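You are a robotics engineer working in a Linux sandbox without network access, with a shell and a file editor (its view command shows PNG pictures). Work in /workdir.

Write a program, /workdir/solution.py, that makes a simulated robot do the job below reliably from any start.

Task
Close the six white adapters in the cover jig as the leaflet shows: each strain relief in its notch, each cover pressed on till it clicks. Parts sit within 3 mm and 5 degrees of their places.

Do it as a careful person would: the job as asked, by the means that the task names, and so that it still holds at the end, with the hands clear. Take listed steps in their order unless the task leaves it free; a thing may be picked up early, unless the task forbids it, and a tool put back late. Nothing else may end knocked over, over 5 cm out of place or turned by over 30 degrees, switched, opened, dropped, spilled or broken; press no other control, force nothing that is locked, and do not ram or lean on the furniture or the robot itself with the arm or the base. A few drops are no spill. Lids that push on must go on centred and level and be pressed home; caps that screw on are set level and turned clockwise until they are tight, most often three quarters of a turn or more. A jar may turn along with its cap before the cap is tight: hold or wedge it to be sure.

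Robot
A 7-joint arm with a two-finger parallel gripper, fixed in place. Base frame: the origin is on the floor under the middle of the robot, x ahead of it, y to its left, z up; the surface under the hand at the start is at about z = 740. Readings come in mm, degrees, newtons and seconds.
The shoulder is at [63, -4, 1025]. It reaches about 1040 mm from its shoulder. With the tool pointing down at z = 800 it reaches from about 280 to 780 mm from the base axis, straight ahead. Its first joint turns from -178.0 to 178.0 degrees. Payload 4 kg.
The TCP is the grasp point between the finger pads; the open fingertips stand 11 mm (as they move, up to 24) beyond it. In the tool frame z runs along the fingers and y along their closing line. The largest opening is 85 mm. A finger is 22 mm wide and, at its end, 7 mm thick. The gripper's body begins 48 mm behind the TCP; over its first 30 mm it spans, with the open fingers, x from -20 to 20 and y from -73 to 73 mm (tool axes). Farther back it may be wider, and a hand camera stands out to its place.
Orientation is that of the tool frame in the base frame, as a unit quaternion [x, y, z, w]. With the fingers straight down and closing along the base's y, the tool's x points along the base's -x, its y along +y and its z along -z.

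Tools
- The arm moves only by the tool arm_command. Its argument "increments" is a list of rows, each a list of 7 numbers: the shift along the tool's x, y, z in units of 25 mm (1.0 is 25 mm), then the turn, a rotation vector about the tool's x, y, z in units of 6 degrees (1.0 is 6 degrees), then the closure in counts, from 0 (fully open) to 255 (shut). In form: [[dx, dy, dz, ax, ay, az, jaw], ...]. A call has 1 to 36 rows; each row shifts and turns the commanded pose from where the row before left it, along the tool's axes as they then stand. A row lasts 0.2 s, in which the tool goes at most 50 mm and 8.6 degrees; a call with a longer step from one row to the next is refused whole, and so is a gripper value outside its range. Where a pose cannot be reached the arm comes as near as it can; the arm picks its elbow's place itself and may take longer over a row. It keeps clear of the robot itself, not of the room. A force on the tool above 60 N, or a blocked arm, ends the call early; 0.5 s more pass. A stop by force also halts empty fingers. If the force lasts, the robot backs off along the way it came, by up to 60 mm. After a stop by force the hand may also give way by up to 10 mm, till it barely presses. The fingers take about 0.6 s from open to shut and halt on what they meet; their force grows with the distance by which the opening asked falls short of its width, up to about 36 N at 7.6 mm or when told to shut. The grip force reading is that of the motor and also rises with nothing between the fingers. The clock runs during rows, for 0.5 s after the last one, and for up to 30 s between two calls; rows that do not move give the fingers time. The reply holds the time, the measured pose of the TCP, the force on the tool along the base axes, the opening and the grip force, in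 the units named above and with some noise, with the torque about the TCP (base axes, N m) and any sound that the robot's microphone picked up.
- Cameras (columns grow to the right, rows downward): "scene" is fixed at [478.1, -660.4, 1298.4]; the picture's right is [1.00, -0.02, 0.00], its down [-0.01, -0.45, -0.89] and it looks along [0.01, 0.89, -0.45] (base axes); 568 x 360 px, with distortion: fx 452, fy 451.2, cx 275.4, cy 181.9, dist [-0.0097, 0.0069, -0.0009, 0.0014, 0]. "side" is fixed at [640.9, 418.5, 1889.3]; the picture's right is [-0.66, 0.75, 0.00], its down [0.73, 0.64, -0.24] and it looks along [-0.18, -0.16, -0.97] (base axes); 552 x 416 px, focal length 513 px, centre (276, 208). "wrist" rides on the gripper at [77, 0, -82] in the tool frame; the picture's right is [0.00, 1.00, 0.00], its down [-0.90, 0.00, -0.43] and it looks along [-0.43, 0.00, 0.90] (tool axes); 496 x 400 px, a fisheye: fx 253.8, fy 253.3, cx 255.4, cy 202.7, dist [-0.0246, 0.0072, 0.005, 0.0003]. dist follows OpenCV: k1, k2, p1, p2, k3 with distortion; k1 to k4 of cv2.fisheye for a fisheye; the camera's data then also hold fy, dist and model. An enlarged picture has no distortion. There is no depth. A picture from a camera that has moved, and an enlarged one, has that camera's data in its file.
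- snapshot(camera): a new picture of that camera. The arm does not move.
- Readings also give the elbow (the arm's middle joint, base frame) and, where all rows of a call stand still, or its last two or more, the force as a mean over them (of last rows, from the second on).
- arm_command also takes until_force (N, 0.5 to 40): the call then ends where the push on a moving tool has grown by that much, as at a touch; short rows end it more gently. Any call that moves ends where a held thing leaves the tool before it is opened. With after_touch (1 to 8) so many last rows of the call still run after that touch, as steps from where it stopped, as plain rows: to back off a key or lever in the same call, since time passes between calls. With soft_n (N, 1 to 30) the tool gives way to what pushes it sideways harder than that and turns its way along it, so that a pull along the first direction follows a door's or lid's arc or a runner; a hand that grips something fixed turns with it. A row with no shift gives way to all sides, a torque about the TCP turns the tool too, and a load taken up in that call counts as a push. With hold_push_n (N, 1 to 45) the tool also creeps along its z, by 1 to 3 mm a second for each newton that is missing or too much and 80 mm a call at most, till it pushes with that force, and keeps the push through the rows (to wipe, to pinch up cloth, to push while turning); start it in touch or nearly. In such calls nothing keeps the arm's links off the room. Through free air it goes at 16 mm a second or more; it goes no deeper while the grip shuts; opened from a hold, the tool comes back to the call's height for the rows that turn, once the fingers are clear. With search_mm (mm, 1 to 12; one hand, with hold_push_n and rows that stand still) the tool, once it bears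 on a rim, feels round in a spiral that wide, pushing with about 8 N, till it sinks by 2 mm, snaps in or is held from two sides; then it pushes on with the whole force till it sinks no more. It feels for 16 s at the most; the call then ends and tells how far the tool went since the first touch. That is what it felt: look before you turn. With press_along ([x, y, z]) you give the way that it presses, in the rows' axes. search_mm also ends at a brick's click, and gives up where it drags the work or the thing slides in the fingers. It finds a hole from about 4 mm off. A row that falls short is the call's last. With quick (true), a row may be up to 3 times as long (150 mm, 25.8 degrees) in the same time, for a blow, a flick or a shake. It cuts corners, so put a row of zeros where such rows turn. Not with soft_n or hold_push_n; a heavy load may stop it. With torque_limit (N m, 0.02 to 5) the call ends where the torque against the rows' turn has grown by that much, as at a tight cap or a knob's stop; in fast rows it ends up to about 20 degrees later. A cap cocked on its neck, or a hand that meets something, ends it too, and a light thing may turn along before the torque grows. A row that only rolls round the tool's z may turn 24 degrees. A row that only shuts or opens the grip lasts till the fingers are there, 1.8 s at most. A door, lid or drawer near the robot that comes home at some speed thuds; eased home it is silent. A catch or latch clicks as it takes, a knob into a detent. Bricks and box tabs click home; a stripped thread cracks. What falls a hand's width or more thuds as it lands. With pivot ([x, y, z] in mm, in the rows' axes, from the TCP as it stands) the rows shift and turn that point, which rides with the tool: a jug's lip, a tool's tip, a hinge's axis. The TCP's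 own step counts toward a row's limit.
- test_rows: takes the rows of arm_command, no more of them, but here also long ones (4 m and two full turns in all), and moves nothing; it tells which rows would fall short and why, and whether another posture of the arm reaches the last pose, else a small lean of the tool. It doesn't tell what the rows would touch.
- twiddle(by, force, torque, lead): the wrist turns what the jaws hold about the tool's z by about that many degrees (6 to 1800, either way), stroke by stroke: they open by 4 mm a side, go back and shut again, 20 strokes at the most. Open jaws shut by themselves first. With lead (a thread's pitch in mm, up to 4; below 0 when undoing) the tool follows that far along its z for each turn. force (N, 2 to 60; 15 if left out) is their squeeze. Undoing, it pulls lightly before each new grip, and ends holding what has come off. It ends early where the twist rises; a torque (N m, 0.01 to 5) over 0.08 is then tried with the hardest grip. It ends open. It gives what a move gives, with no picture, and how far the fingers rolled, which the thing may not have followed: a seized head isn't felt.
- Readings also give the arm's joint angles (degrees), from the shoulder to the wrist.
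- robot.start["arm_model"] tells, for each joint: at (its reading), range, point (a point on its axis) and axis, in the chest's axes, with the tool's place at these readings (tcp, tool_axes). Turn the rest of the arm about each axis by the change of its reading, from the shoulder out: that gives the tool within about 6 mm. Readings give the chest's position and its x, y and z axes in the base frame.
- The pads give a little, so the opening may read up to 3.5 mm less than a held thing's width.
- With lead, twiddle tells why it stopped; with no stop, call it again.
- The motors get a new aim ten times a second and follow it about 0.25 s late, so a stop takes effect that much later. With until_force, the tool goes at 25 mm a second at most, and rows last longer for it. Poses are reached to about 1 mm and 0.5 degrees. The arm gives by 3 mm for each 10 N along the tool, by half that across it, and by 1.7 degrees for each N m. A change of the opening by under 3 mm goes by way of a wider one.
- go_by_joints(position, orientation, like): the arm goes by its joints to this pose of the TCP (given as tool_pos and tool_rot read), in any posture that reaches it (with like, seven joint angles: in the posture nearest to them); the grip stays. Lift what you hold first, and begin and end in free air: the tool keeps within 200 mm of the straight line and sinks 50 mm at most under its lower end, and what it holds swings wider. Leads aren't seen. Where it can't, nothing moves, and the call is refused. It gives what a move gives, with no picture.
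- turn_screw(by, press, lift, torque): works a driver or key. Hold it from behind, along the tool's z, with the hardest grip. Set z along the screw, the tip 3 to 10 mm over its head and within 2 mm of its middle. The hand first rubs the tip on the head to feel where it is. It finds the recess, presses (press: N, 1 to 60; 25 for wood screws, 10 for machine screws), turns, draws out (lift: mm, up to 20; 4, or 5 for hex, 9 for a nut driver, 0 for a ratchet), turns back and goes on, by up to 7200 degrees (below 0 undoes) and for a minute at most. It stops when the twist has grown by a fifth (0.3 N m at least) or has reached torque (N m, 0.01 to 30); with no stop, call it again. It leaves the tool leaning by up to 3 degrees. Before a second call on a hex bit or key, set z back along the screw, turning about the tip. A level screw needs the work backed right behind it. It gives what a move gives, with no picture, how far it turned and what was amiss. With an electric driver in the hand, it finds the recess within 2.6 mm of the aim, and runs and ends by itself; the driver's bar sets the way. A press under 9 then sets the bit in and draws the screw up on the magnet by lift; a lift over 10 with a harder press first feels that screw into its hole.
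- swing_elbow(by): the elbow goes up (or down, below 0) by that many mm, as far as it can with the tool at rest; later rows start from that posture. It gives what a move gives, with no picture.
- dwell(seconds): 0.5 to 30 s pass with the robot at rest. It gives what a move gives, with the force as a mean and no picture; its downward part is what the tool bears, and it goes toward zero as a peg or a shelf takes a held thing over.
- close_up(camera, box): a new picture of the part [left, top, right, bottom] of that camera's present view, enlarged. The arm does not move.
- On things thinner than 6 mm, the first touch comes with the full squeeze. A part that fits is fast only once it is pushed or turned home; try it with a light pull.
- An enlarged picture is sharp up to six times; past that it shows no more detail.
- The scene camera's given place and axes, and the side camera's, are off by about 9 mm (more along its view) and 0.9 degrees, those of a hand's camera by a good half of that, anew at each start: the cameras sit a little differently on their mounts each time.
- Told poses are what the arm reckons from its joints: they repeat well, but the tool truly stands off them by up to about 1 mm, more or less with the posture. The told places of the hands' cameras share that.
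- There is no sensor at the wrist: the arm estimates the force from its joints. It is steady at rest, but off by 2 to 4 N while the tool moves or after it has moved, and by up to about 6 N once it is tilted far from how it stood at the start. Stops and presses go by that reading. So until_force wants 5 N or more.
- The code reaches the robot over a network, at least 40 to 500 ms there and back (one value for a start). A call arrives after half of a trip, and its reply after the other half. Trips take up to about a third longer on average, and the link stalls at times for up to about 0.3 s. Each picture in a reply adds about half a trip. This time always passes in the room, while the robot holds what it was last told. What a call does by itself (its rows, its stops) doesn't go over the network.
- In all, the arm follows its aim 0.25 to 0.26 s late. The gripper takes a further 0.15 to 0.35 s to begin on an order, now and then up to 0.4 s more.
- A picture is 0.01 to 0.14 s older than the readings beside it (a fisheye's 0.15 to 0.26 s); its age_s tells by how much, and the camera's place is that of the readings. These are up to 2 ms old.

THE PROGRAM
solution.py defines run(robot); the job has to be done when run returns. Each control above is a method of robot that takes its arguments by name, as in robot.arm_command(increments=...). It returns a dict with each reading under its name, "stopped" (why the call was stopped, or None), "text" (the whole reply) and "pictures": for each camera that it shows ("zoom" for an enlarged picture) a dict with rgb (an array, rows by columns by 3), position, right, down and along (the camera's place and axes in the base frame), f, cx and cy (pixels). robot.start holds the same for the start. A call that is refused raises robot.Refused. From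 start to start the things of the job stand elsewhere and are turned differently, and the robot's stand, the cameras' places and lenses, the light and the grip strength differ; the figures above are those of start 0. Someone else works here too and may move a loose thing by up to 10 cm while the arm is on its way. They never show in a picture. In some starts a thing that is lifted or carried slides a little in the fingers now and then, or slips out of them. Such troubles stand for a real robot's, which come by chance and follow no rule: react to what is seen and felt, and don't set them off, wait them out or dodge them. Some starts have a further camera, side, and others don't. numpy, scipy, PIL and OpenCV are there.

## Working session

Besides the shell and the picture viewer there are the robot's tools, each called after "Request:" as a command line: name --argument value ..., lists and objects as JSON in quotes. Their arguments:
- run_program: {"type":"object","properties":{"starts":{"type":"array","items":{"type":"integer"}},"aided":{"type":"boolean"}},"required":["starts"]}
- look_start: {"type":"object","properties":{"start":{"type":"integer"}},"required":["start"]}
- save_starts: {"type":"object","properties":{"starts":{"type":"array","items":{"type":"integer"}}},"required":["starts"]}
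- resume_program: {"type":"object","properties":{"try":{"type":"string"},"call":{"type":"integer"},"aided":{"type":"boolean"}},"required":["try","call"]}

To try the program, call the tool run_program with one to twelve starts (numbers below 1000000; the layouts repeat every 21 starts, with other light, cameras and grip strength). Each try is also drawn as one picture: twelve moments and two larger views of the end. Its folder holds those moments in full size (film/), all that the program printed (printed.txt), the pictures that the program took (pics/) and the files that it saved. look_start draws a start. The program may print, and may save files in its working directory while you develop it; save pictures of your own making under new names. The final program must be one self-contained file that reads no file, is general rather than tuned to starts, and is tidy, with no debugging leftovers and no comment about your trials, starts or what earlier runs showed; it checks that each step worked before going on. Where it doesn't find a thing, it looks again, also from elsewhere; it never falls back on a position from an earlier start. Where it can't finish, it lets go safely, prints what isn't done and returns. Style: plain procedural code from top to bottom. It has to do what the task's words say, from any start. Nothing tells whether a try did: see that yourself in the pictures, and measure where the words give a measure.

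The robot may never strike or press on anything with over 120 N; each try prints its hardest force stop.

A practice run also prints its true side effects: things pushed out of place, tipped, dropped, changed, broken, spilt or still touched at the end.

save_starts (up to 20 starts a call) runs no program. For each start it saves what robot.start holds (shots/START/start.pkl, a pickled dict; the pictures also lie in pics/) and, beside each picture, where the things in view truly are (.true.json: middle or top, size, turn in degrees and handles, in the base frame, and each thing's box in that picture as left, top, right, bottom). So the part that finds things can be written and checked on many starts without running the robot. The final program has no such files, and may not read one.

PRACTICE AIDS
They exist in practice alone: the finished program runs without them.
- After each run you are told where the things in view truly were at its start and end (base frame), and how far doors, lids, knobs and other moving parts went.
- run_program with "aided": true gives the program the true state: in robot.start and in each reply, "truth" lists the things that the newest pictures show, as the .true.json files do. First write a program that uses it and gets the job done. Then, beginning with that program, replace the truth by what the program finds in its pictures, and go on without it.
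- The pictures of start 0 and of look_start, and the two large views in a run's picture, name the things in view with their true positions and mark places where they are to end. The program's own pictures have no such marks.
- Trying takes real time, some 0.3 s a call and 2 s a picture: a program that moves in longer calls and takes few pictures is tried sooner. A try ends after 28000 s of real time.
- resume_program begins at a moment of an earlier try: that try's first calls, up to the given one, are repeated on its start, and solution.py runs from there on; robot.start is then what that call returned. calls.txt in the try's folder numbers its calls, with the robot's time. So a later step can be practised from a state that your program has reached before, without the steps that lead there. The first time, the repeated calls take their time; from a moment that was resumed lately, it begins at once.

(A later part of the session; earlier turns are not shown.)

View /workdir/my/m_scene0.png

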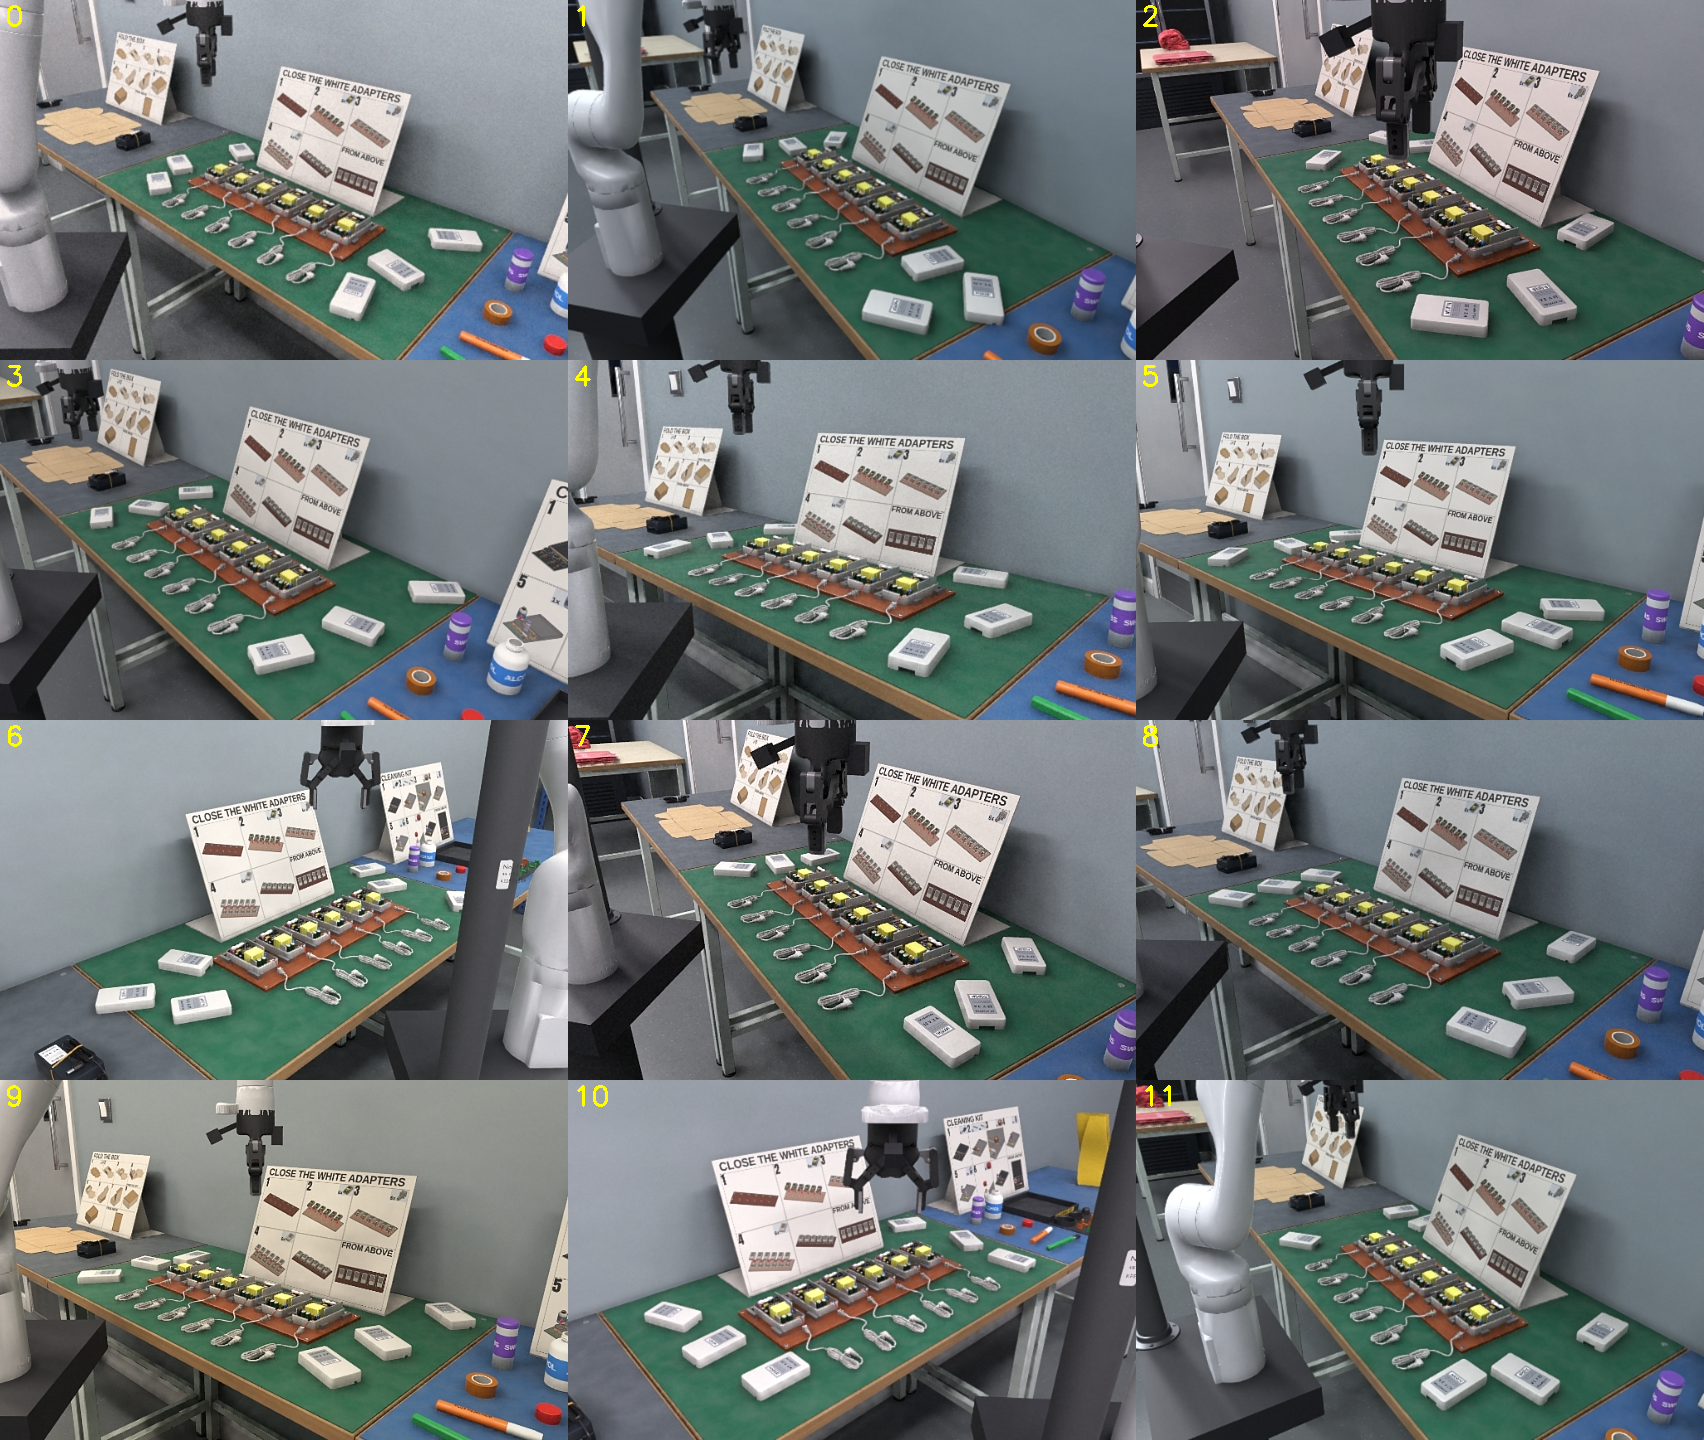

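View /workdir/my/m_wrist0.png

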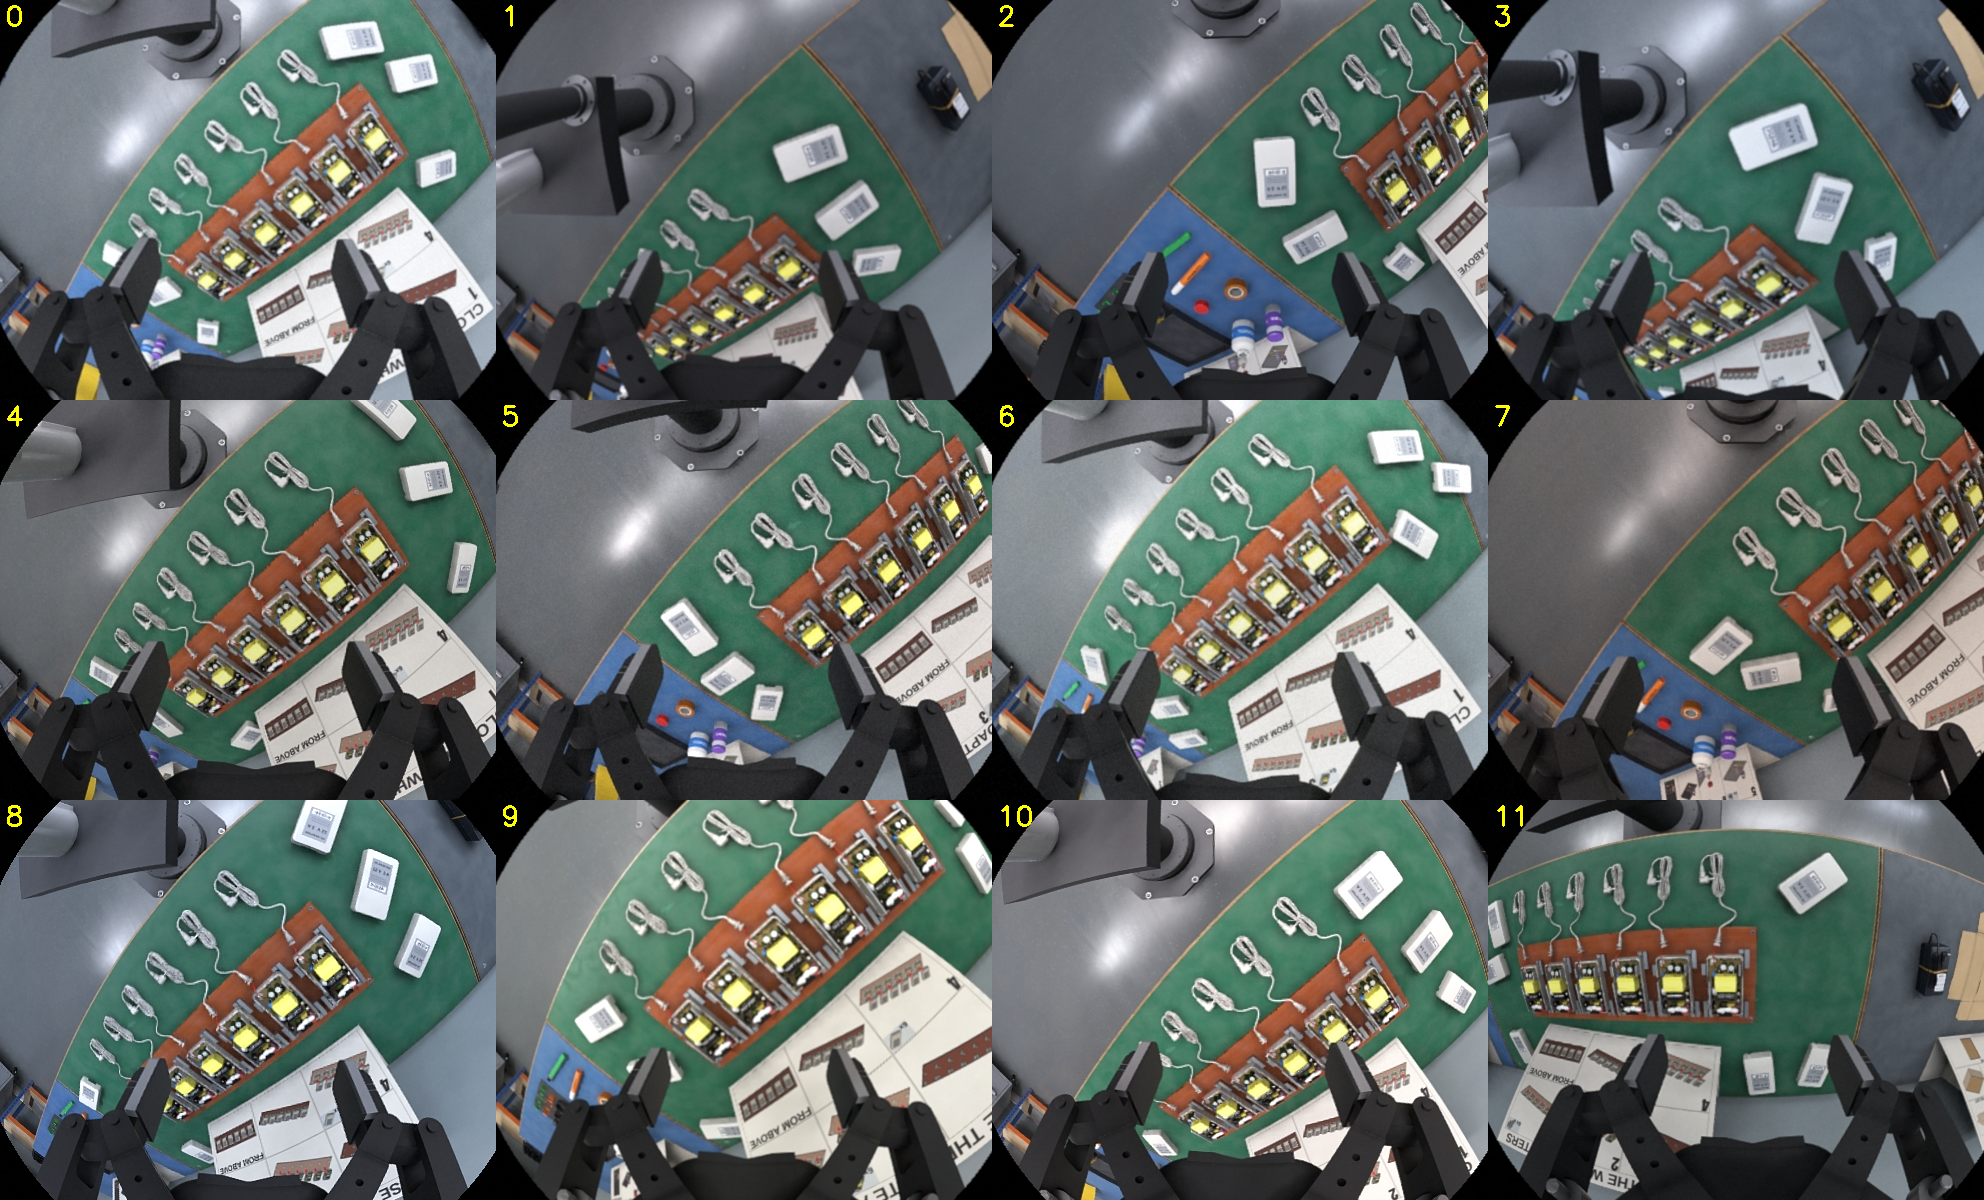

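View /workdir/my/m_side0.png

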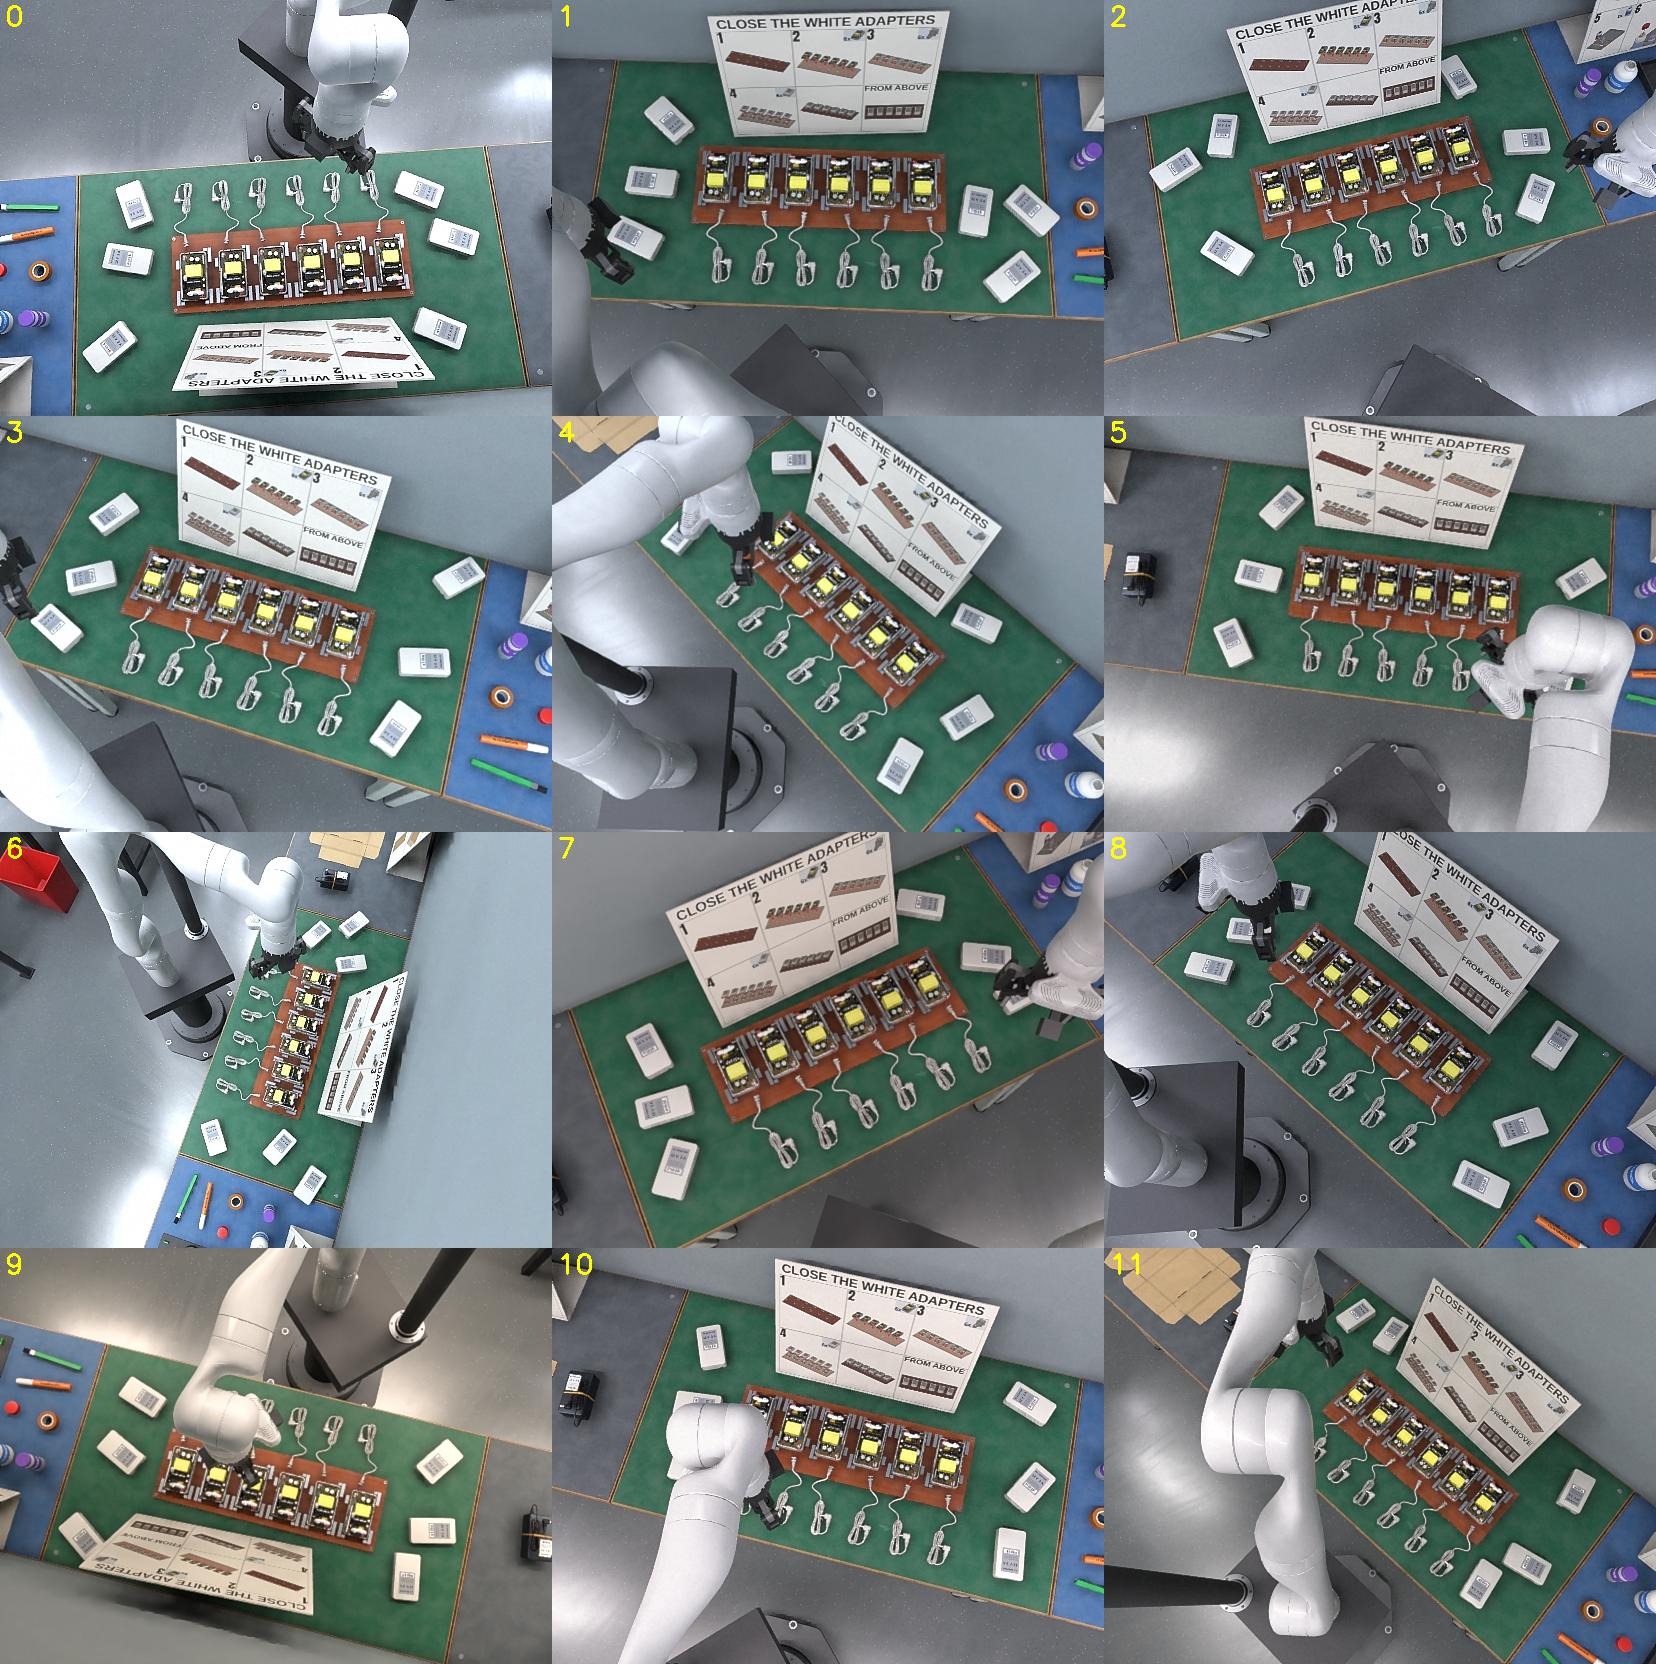

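```bash
cd /workdir; cat > /tmp/m.py <<'E'
import pickle, numpy as np, json,glob
for i in range(20):
    s=pickle.load(open(f'shots/{i}/start.pkl','rb'))
    T={}
    for f in glob.glob(f'shots/{i}/pics/*.true.json'):
        for t in json.load(open(f))['things']: T[(t['name'],tuple(t['centre']))]=t
    A=[t for t in T.values() if t['name'].startswith('open')]
    c=np.mean([t['centre'] for t in A],0); yaw=A[0]['yaw']
    print(i,'tool',s['tool_pos'],s['tool_rot'],'jig',c.round(),yaw,len(A),'j',s['joint angles'],s['chest position'])
    a=np.radians(yaw); R=np.array([[np.cos(a),np.sin(a)],[-np.sin(a),np.cos(a)]])
    print('   base in jig',(R@(-c[:2])).round(), 'names',set(t['name'] for t in T.values()))
    print('   cov',[(tuple((R@(np.array(t['centre'])-c)[:2]).round().astype(int).tolist()),int(t['yaw']-yaw),int(np.hypot(*t['centre'][:2]))) for t in T.values() if 'cover' in t['name']])
    print('   sr',[(tuple((R@(np.array(t['centre'])-c)[:2]).round().astype(int).tolist()),int(t['yaw']-yaw)) for t in T.values() if 'strain' in t['name']])
E
python3 /tmp/m.py
```

```text
0 tool [361.5, 286.7, 1084.1] [0.0, 1.0, 0.0, 0.0] jig [518. 348. 764.] -45.0 6 j [37.7, 14.6, -7.6, 82.6, 1.9, 82.9, 134.7] [0.0, 0.1, 1024.9]
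   base in jig [-120. -612.] names {'white adapter cover', 'white strain relief', 'open white adapter'}
   cov [((-307, -159), 63, 489), ((-368, -46), 67, 618), ((-308, 150), 64, 785), ((402, 136), 127, 912)]
   sr [((-204, -78), -12), ((-112, -78), 10), ((-31, -79), -8), ((61, -79), 14), ((140, -79), -10), ((231, -78), 9)]
1 tool [45.1, 457.6, 1021.8] [0.0, 1.0, 0.0, 0.0] jig [412. 383. 764.] -45.0 6 j [90.6, 21.6, -1.6, 84.0, 0.7, 74.4, 87.7] [0.1, 0.1, 1024.8]
   base in jig [ -20. -562.] names {'white adapter cover', 'white strain relief', 'open white adapter'}
   cov [((-375, -134), 68, 556), ((-358, -10), 86, 646), ((-339, 133), -132, 764), ((327, -49), -10, 619)]
   sr [((-204, -78), -12), ((-113, -79), 10), ((-31, -78), -8), ((60, -78), 14), ((140, -79), -10), ((232, -78), 9)]
2 tool [536.3, 91.1, 1019.1] [-0.001, 1.0, 0.0, -0.001] jig [447. 489. 764.] -45.0 6 j [-19.9, 35.4, -55.4, 77.4, 28.8, 81.8, 145.8] [-0.1, -0.1, 1024.8]
   base in jig [  30. -662.] names {'white adapter cover', 'white strain relief', 'open white adapter'}
   cov [((-347, -105), 44, 672), ((-427, 119), -68, 904), ((-308, 175), -19, 902), ((268, 184), 192, 879)]
   sr [((-204, -79), -12), ((-112, -79), 10), ((-31, -79), -8), ((60, -79), 14), ((141, -79), -10), ((232, -79), 9)]
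3 tool [74.1, 453.8, 997.2] [0.0, 1.0, 0.0, 0.0] jig [447. 348. 764.] -45.0 6 j [86.0, 22.2, -3.0, 87.9, 1.2, 69.9, 90.9] [0.2, -0.1, 1024.8]
   base in jig [ -70. -562.] names {'white adapter cover', 'white strain relief', 'open white adapter'}
   cov [((-377, -170), 67, 497), ((-356, -39), 122, 595), ((-375, 129), 149, 755), ((423, 210), -42, 915)]
   sr [((-204, -78), -12), ((-112, -78), 10), ((-31, -79), -8), ((61, -79), 14), ((141, -78), -10), ((231, -78), 9)]
4 tool [247.6, 348.8, 1047.6] [0.0, 1.0, 0.0, -0.001] jig [412. 383. 764.] -45.0 6 j [61.2, 12.6, -0.3, 91.8, 0.0, 75.6, 118.4] [-0.0, -0.0, 1024.8]
   base in jig [ -20. -562.] names {'white adapter cover', 'white strain relief', 'open white adapter'}
   cov [((-403, -161), 191, 554), ((-387, -21), 65, 653), ((-369, 177), -42, 817), ((387, 5), 167, 698)]
   sr [((-204, -78), -12), ((-113, -79), 10), ((-31, -78), -8), ((60, -78), 14), ((140, -79), -10), ((232, -78), 9)]
5 tool [394.4, 184.8, 1048.2] [-0.001, 1.0, -0.001, 0.0] jig [412. 454. 764.] -45.0 6 j [-1.1, 14.1, -38.0, 93.2, 9.0, 75.8, 141.9] [0.0, 0.0, 1024.8]
   base in jig [  30. -612.] names {'white adapter cover', 'white strain relief', 'open white adapter'}
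   cov [((-378, -176), 34, 597), ((-348, -10), 84, 711), ((-324, 169), -35, 856), ((406, 79), 128, 787)]
   sr [((-204, -78), -12), ((-113, -79), 10), ((-31, -79), -8), ((61, -79), 14), ((140, -79), -10), ((231, -78), 9)]
6 tool [356.1, 290.4, 1079.1] [0.0, 1.0, 0.001, 0.0] jig [482. 313. 764.] -45.0 6 j [41.7, 14.3, -3.3, 83.8, 0.8, 81.9, 134.9] [-0.0, -0.0, 1024.9]
   base in jig [-120. -562.] names {'white adapter cover', 'white strain relief', 'open white adapter'}
   cov [((-388, -52), 61, 575), ((-314, 100), 205, 689), ((-470, 69), -124, 721), ((442, 167), 72, 920)]
   sr [((-204, -79), -12), ((-112, -79), 10), ((-31, -78), -8), ((61, -78), 14), ((140, -78), -10), ((232, -79), 9)]
7 tool [502.2, -1.8, 1028.7] [0.0, 1.0, 0.0, 0.0] jig [482. 313. 764.] -45.0 6 j [-40.0, 34.0, -67.8, 84.7, 31.5, 82.3, 151.5] [-0.1, -0.1, 1024.8]
   base in jig [-120. -562.] names {'white adapter cover', 'white strain relief', 'open white adapter'}
   cov [((-394, -129), -39, 512), ((-370, -8), 82, 608), ((-358, 115), 5, 717), ((303, 178), -127, 851)]
   sr [((-204, -79), -12), ((-112, -79), 10), ((-31, -78), -8), ((61, -78), 14), ((140, -78), -10), ((232, -79), 9)]
8 tool [296.6, 351.4, 1039.7] [0.0, 1.0, 0.0, 0.0] jig [482. 313. 764.] -45.0 6 j [54.8, 16.5, -1.3, 88.1, 0.3, 75.4, 123.8] [0.1, 0.1, 1024.8]
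   base in jig [-120. -562.] names {'white adapter cover', 'white strain relief', 'open white adapter'}
   cov [((-367, -181), -62, 454), ((-365, -49), 125, 568), ((-370, 84), -62, 693), ((350, 194), 4, 890)]
   sr [((-204, -79), -12), ((-112, -79), 10), ((-31, -78), -8), ((61, -78), 14), ((140, -78), -10), ((232, -79), 9)]
9 tool [471.9, 269.6, 1006.9] [0.0, 1.0, 0.0, 0.0] jig [447. 348. 764.] -45.0 6 j [22.1, 28.0, -17.7, 78.3, 8.5, 74.9, 139.8] [-0.0, 0.0, 1024.7]
   base in jig [ -70. -562.] names {'white adapter cover', 'white strain relief', 'open white adapter'}
   cov [((-372, -167), -36, 497), ((-389, -4), 103, 642), ((-351, 113), 8, 730), ((397, 205), 56, 898)]
   sr [((-204, -78), -12), ((-112, -78), 10), ((-31, -79), -8), ((61, -79), 14), ((141, -78), -10), ((231, -78), 9)]
10 tool [287.1, 360.1, 1015.8] [-0.001, 1.0, 0.0, 0.001] jig [518. 419. 764.] -45.0 6 j [57.4, 17.7, -0.3, 91.0, 0.2, 71.3, 122.3] [-0.1, -0.2, 1024.9]
   base in jig [ -70. -662.] names {'white adapter cover', 'white strain relief', 'open white adapter'}
   cov [((-321, -148), -89, 572), ((-359, -3), -84, 719), ((-374, 145), 25, 862), ((370, 186), 69, 955)]
   sr [((-204, -79), -12), ((-112, -79), 10), ((-31, -79), -8), ((61, -79), 14), ((140, -79), -10), ((232, -79), 9)]
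11 tool [434.3, 326.7, 1059.1] [0.0, 1.0, 0.0, 0.0] jig [512.  80. 764.] -90.0 6 j [39.4, 26.1, -2.5, 70.3, 1.1, 83.7, 138.2] [-0.1, -0.0, 1024.7]
   base in jig [  80. -512.] names {'white adapter cover', 'white strain relief', 'open white adapter'}
   cov [((-353, -174), -51, 549), ((-282, 201), 8, 799), ((-400, 183), -9, 844), ((366, 177), 190, 746)]
   sr [((-204, -79), -12), ((-113, -79), 10), ((-31, -79), -8), ((61, -79), 14), ((140, -79), -10), ((231, -79), 9)]
12 tool [493.7, 229.0, 981.5] [0.001, 1.0, 0.001, 0.001] jig [518. 419. 764.] -45.0 6 j [7.7, 31.4, -32.9, 81.5, 17.3, 72.0, 137.8] [-0.0, -0.1, 1024.8]
   base in jig [ -70. -662.] names {'white adapter cover', 'white strain relief', 'open white adapter'}
   cov [((-367, -188), -126, 559), ((-359, 0), -131, 721), ((-284, 188), 130, 876), ((304, 183), 174, 924)]
   sr [((-204, -79), -12), ((-112, -79), 10), ((-31, -79), -8), ((61, -79), 14), ((140, -79), -10), ((232, -79), 9)]
13 tool [381.5, 256.0, 1064.7] [-0.001, 1.0, 0.0, 0.0] jig [447. 348. 764.] -45.0 6 j [24.6, 15.2, -18.2, 86.2, 4.7, 79.4, 137.0] [-0.1, 0.0, 1024.8]
   base in jig [ -70. -562.] names {'white adapter cover', 'white strain relief', 'open white adapter'}
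   cov [((-339, -19), 170, 605), ((-320, -186), 116, 451), ((-312, 188), 92, 787), ((385, 82), 156, 788)]
   sr [((-204, -78), -12), ((-112, -78), 10), ((-31, -79), -8), ((61, -79), 14), ((141, -78), -10), ((231, -78), 9)]
14 tool [457.9, -37.3, 1034.5] [-0.001, 1.0, 0.0, 0.0] jig [518. 419. 764.] -45.0 6 j [122.7, -49.1, 77.6, 94.6, 48.0, 96.3, 135.7] [-0.2, -0.0, 1024.7]
   base in jig [ -70. -662.] names {'white adapter cover', 'white strain relief', 'open white adapter'}
   cov [((-294, -158), -6, 551), ((-474, -37), -15, 744), ((-386, 146), 82, 867), ((300, 167), -79, 908)]
   sr [((-204, -79), -12), ((-112, -79), 10), ((-31, -79), -8), ((61, -79), 14), ((140, -79), -10), ((232, -79), 9)]
15 tool [440.4, 90.6, 1088.7] [0.0, 1.0, 0.0, 0.001] jig [512. -70. 764.] -90.0 6 j [-34.1, 23.6, -70.4, 85.1, 22.2, 86.8, 144.0] [0.1, 0.1, 1024.7]
   base in jig [ -70. -512.] names {'white adapter cover', 'white strain relief', 'open white adapter'}
   cov [((-350, -174), 9, 438), ((-382, -45), 61, 561), ((-337, 107), 70, 674), ((359, 146), 112, 785)]
   sr [((-204, -79), -12), ((-113, -79), 10), ((-31, -79), -8), ((61, -78), 14), ((140, -79), -10), ((231, -79), 9)]
16 tool [416.6, 211.6, 1072.0] [0.0, 1.0, 0.0, 0.001] jig [518. 348. 764.] -45.0 6 j [5.4, 17.5, -34.6, 84.1, 10.0, 81.3, 139.7] [0.1, -0.0, 1024.7]
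   base in jig [-120. -612.] names {'white adapter cover', 'white strain relief', 'open white adapter'}
   cov [((-341, -171), 161, 493), ((-389, -25), 61, 645), ((-440, 121), -61, 799), ((359, 41), -6, 809)]
   sr [((-204, -78), -12), ((-112, -78), 10), ((-31, -79), -8), ((61, -79), 14), ((140, -79), -10), ((231, -78), 9)]
17 tool [526.9, -131.8, 1014.8] [0.0, 1.0, 0.001, 0.0] jig [ 512. -120.  764.] -90.0 6 j [10.5, 29.1, 43.4, 80.4, -20.0, 78.3, -146.7] [0.2, -0.0, 1024.9]
   base in jig [-120. -512.] names {'white adapter cover', 'white strain relief', 'open white adapter'}
   cov [((-303, -180), -69, 379), ((-354, -64), 246, 505), ((-302, 176), -46, 711), ((375, 188), 156, 857)]
   sr [((-204, -79), -12), ((-113, -79), 10), ((-31, -79), -8), ((61, -78), 14), ((140, -79), -10), ((231, -79), 9)]
18 tool [353.6, -256.0, 1068.5] [-0.001, 1.0, 0.0, 0.0] jig [512.  30. 764.] -90.0 6 j [-32.4, 10.9, 11.0, 90.2, -2.1, 79.1, -136.3] [-0.0, -0.1, 1024.8]
   base in jig [  30. -512.] names {'white adapter cover', 'white strain relief', 'open white adapter'}
   cov [((-304, -166), -58, 480), ((-415, 0), -48, 678), ((-273, 150), 156, 728), ((330, 180), 225, 754)]
   sr [((-204, -79), -12), ((-113, -79), 10), ((-31, -79), -8), ((61, -79), 14), ((140, -79), -10), ((231, -79), 9)]
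19 tool [458.0, 9.6, 1071.1] [-0.003, 1.0, -0.003, -0.001] jig [482. 454. 764.] -45.0 6 j [56.6, 33.9, 93.9, 89.6, -33.6, 92.4, -143.1] [-0.1, 0.1, 1025.0]
   base in jig [ -20. -662.] names {'white adapter cover', 'white strain relief', 'open white adapter'}
   cov [((-400, -149), -123, 637), ((-353, -15), 73, 727), ((-294, 172), -92, 878), ((409, 85), 118, 861)]
   sr [((-204, -79), -12), ((-113, -79), 10), ((-31, -79), -8), ((61, -79), 14), ((141, -79), -10), ((231, -79), 9)]
```

Request:
look_start --start 1

```text
time: 0.0
tool_pos: [45.1, 457.6, 1021.8]
tool_rot: [0.0, 1.0, 0.0, 0.0]
contact_force: [0.0, 0.0, 0.0]
moment: [0.0, 0.0, 0.0]
grip_width: 85.2
grasp_force: 0.1
joint angles: [90.6, 21.6, -1.6, 84.0, 0.7, 74.4, 87.7]
elbow: [64.0, 154.9, 1416.0]
chest position: [0.1, 0.1, 1024.8]
chest axes: [[1.0, 0.0, 0.0], [0.0, 1.0, 0.0], [0.0, 0.0, 1.0]]
pictures: runs/002_start1/pics/000_scene.png, runs/002_start1/pics/000_wrist.png, runs/002_start1/pics/000_side.png
```

```bash
cd /workdir; cat > solution.py <<'E'
import numpy as np, cv2, time
def run(robot):
    print([m for m in dir(robot) if not m.startswith('_')])
    r=robot.close_up(camera='side', box=[150,5,405,145]); print(r['text'], {k:(v.shape if k=='rgb' else v) for k,v in r['pictures']['zoom'].items()})
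    r=robot.close_up(camera='side', box=[305,20,395,85])
    r=robot.close_up(camera='side', box=[165,80,255,135])
    r=robot.close_up(camera='side', box=[300,80,390,135])
    r=robot.close_up(camera='side', box=[300,140,400,240])
    r=robot.close_up(camera='scene', box=[300,190,400,280])
    r=robot.close_up(camera='scene', box=[290,240,450,340])
    r=robot.arm_command(increments=[[0,0,0,0,0,0,0]])
    print(r['text'], r['pictures'].keys())
E
```

```text
(no output)
```

Request:
run_program --starts '[1]' --aided true

```text
start 1: the program ran to its end; ended at 4 s after 8 calls; force stops 0; side effects: none; picture: runs/003_start1/film.png
truly, at the start (base frame, mm): open white adapter middle [260.0, 535.0, 764.0], turned -45.0 degrees; open white adapter middle [320.0, 474.0, 764.0], turned -45.0 degrees; open white adapter middle [381.0, 414.0, 764.0], turned -45.0 degrees; open white adapter middle [442.0, 353.0, 764.0], turned -45.0 degrees; open white adapter middle [503.0, 292.0, 764.0], turned -45.0 degrees; open white adapter middle [564.0, 231.0, 764.0], turned -45.0 degrees; white strain relief middle [212.0, 472.0, 753.0], turned -57.0 degrees; white strain relief middle [276.0, 407.0, 753.0], turned -35.0 degrees; white strain relief middle [334.0, 350.0, 753.0], turned -53.0 degrees; white strain relief middle [399.0, 285.0, 753.0], turned -31.0 degrees; white strain relief middle [455.0, 228.0, 753.0], turned -55.0 degrees; white strain relief middle [520.0, 164.0, 753.0], turned -36.0 degrees; white adapter cover middle [52.0, 554.0, 749.0], turned 23.0 degrees; white adapter cover middle [151.0, 629.0, 749.0], turned 41.0 degrees; white adapter cover middle [266.0, 717.0, 749.0], turned -177.0 degrees; white adapter cover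 middle [608.0, 117.0, 749.0], turned -55.0 degrees
truly, at the end (base frame, mm): open white adapter middle [260.0, 535.0, 764.0], turned -45.0 degrees; open white adapter middle [320.0, 474.0, 764.0], turned -45.0 degrees; open white adapter middle [381.0, 414.0, 764.0], turned -45.0 degrees; open white adapter middle [442.0, 353.0, 764.0], turned -45.0 degrees; open white adapter middle [503.0, 292.0, 764.0], turned -45.0 degrees; open white adapter middle [564.0, 231.0, 764.0], turned -45.0 degrees; white strain relief middle [212.0, 472.0, 753.0], turned -57.0 degrees; white strain relief middle [276.0, 407.0, 753.0], turned -35.0 degrees; white strain relief middle [334.0, 350.0, 753.0], turned -53.0 degrees; white strain relief middle [399.0, 285.0, 753.0], turned -31.0 degrees; white strain relief middle [455.0, 228.0, 753.0], turned -55.0 degrees; white strain relief middle [520.0, 164.0, 753.0], turned -36.0 degrees; white adapter cover middle [52.0, 554.0, 749.0], turned 23.0 degrees; white adapter cover middle [151.0, 629.0, 749.0], turned 41.0 degrees; white adapter cover middle [266.0, 717.0, 749.0], turned -177.0 degrees; white adapter cover middle [608.0, 117.0, 749.0], turned -55.0 degrees
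['Refused', 'start']
2.16 times; it has an f, cx and cy of its own {'position': array([ 188.4,  102.1, 1832.4]), 'right': array([ 0.7322, -0.6811,  0.    ]), 'down': array([-0.6558, -0.705 , -0.2701]), 'along': array([ 0.184 ,  0.1978, -0.9628]), 'f': 1153.2, 'cx': 272.8, 'cy': 450.3, 'age_s': 0.124, 'rgb': (416, 552, 3)}
time: 3.9
tool_pos: [45.1, 457.6, 1021.8]
tool_rot: [0.0, 1.0, 0.0, 0.0]
contact_force: [0.1, 0.1, -0.1]
mean force: [0.12, 0.04, -0.11]
moment: [-0.1, -0.06, -0.15]
grip_width: 85.2
grasp_force: 0.1
joint angles: [90.6, 21.7, -1.6, 84.0, 0.7, 74.4, 87.7]
elbow: [64.0, 154.9, 1416.0]
joints allow a turn about the tool's z of: [40.0, -140.0]
chest position: [0.1, 0.1, 1024.8]
chest axes: [[1.0, 0.0, 0.0], [0.0, 1.0, 0.0], [0.0, 0.0, 1.0]] dict_keys([])
```

```bash
cd /workdir; ls -R runs/003_start1; cat runs/003_start1/calls.txt; cat > /tmp/tile.py <<'E'
import sys,cv2,numpy as np
out=sys.argv[1]; n=int(sys.argv[2]); ims=[cv2.imread(f) for f in sys.argv[3:]]
H=max(i.shape[0] for i in ims);W=max(i.shape[1] for i in ims)
ims=[cv2.copyMakeBorder(i,0,H-i.shape[0],0,W-i.shape[1],0) for i in ims]
while len(ims)%n: ims.append(np.zeros_like(ims[0]))
cv2.imwrite(out,np.vstack([np.hstack(ims[j:j+n]) for j in range(0,len(ims),n)]))
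E
cp /tmp/tile.py tile.py; python3 tile.py my/a.png 3 runs/003_start1/pics/*zoom*.png
```

```text
runs/003_start1:
calls.txt
film
film.png
pics
printed.txt
solution.py

runs/003_start1/film:
00_0s.png
01_0s.png
02_0s.png
03_0s.png
04_0s.png
05_0s.png
06_4s.png
07_4s.png
08_4s.png
09_4s.png
10_4s.png
11_4s.png

runs/003_start1/pics:
000_scene.json
000_scene.png
000_side.json
000_side.png
000_wrist.json
000_wrist.png
001_zoom.json
001_zoom.png
002_zoom.json
002_zoom.png
003_zoom.json
003_zoom.png
004_zoom.json
004_zoom.png
005_zoom.json
005_zoom.png
006_zoom.json
006_zoom.png
007_zoom.json
007_zoom.png
1 0.2 s close_up
2 0.6 s close_up
3 1.0 s close_up
4 1.4 s close_up
5 1.9 s close_up
6 2.3 s close_up
7 2.8 s close_up
8 3.9 s arm_command
```

View /workdir/my/a.png

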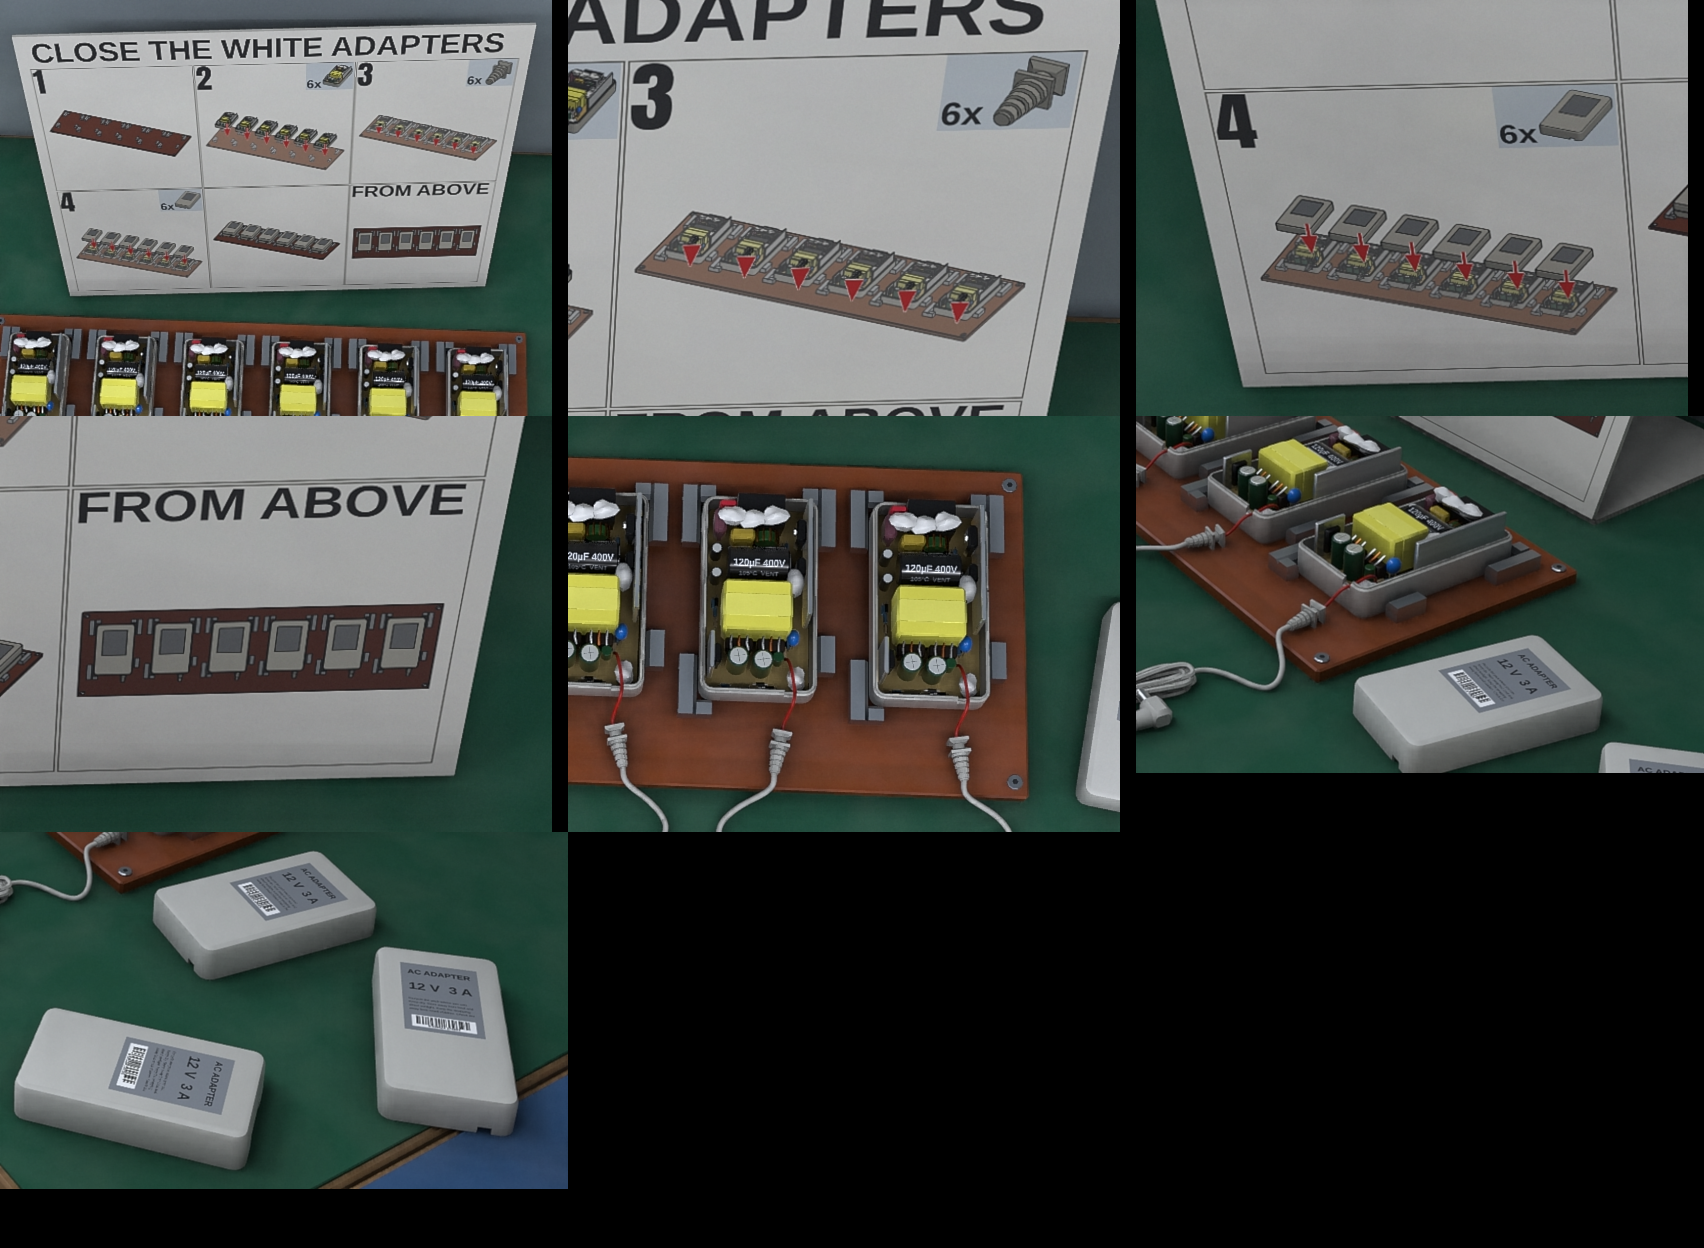

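```bash
cd /workdir; mkdir -p dev; cat > dev/base.py <<'E'
import numpy as np, cv2, time, pickle
from scipy.spatial.transform import Rotation as Rot
S={}
def rz(deg): return Rot.from_euler('z',deg,degrees=True).as_matrix()
def down(yaw,tilt=0.0):
    """tool pointing down, camera side (tool x) pointing to -heading; heading = yaw; tilt>0: fingers lean toward heading"""
    return rz(yaw)@np.diag([-1.,1,-1])@Rot.from_euler('y',-tilt,degrees=True).as_matrix()
def note(r):
    if 'tool_pos' in r:
        S['p']=np.array(r['tool_pos']);S['R']=Rot.from_quat(r['tool_rot']).as_matrix();S['r']=r
    return r
def rows_to(p0,R0,p1,R1,jaw,mm=45,deg=8):
    rv=Rot.from_matrix(R0.T@R1).as_rotvec(degrees=True)
    n=max(1,int(np.ceil(max(np.linalg.norm(p1-p0)/mm,np.linalg.norm(rv)/deg))))
    rows=[];R=R0
    for i in range(n):
        d=R.T@(p1-p0)/n
        rows.append([*map(float,d/25),*map(float,rv/n/6),jaw])
        R=R@Rot.from_rotvec(rv/n,degrees=True).as_matrix()
    return rows
def move(robot,p,R=None,jaw=None,mm=45,deg=8,still=0,**kw):
    if jaw is None: jaw=S.get('jaw',0)
    S['jaw']=jaw
    if R is None: R=S['R']
    rows=rows_to(S['p'],S['R'],np.array(p,float),R,jaw,mm,deg)+[[0,0,0,0,0,0,jaw]]*still
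    for i in range(0,len(rows),36):
        r=note(robot.arm_command(increments=rows[i:i+36],**kw))
    e=Rot.from_matrix(R.T@S['R']).as_rotvec(degrees=True)
    print('move',np.round(p,1),'err',np.round(S['p']-p,1),np.round(e,2),'F',r['contact_force'],'w',r['grip_width'],r['grasp_force'],'j',r['joint angles'],r['stopped'],r['time'])
    return r
def project(c,P):
    d=np.atleast_2d(P)-c['position']
    x,y,z=d@c['right'],d@c['down'],d@c['along']
    if c.get('model')=='fisheye':
        r=np.hypot(x,y);t=np.arctan2(r,z);k=c['dist']
        td=t*(1+k[0]*t**2+k[1]*t**4+k[2]*t**6+k[3]*t**8)
        s=td/np.maximum(r,1e-9)
        return np.c_[c['cx']+c['f']*x*s,c['cy']+c['fy']*y*s]
    return np.c_[c['cx']+c['f']*x/z,c['cy']+c.get('fy',c['f'])*y/z]
def wrist_cam(robot):
    c0=robot.start['pictures']['wrist'];R0=Rot.from_quat(robot.start['tool_rot']).as_matrix();p0=np.array(robot.start['tool_pos'])
    M=S['R']@R0.T
    c=dict(c0);c['position']=S['p']+M@(c0['position']-p0)
    for k in('right','down','along'):c[k]=M@c0[k]
    return c
LOG=[]
def zoom(robot,P,half=41,tag=''):
    u=project(wrist_cam(robot),np.array(P,float))[0]
    box=[int(u[0]-half),int(u[1]-half*0.8),int(u[0]+half),int(u[1]+half*0.8)]
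    r=robot.close_up(camera='wrist',box=box)
    z=r['pictures']['zoom'];LOG.append(dict(tag=tag,pic=z,p=S['p'],R=S['R'],box=box,P=P,w=S['r']['grip_width']))
    print('zoom',tag,box,r['text'],{k:(v.shape if k=='rgb' else v) for k,v in z.items()})
    return z
def snap(robot,cam='wrist',tag=''):
    r=robot.snapshot(camera=cam);z=r['pictures'][cam];LOG.append(dict(tag=tag,pic=z,p=S['p'],R=S['R'],truth=r.get('truth'),w=S['r']['grip_width']));return z
def dump(): pickle.dump(LOG,open('log.pkl','wb'))
def jig_truth(robot):
    T=robot.start['truth'];T=T['things'] if isinstance(T,dict) else T
    A=[t for t in T if t['name'].startswith('open')]
    c=np.mean([t['centre'] for t in A],0);c[2]=0;yaw=A[0]['yaw']
    return (lambda x,y,z:c+rz(yaw)@np.array([x,y,z],float)),yaw,T
E
cat > dev/e1.py <<'E'
def run(robot):
    note(robot.start)
    J,yaw,T=jig_truth(robot)
    h=yaw+90
    move(robot,J(0,-60,1000),down(h)); snap(robot)
    move(robot,J(0,-60,1000),down(h)); 
    move(robot,J(61,-20,830),down(h)); snap(robot)
    zoom(robot,J(61,-79,753));zoom(robot,J(58,-52,760));zoom(robot,J(43,0,770),110)
    move(robot,J(61,-70,800),down(h)); snap(robot)
    zoom(robot,J(61,-79,753));zoom(robot,J(58,-52,760))
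    move(robot,J(61,-70,850),down(h))
    move(robot,J(61,-100,800),down(h,25)); snap(robot)
    zoom(robot,J(61,-79,753));zoom(robot,J(58,-52,760))
    move(robot,J(61,-70,850),down(h))
    move(robot,J(50,-70,810),down(h+90)); snap(robot)
    zoom(robot,J(61,-79,753));zoom(robot,J(58,-52,760))
    move(robot,J(50,-70,810),down(h+90),jaw=255,still=5); snap(robot)
    print(S['r']['text'])
    dump()
E
cat dev/base.py dev/e1.py > solution.py
```

```text
(no output)
```

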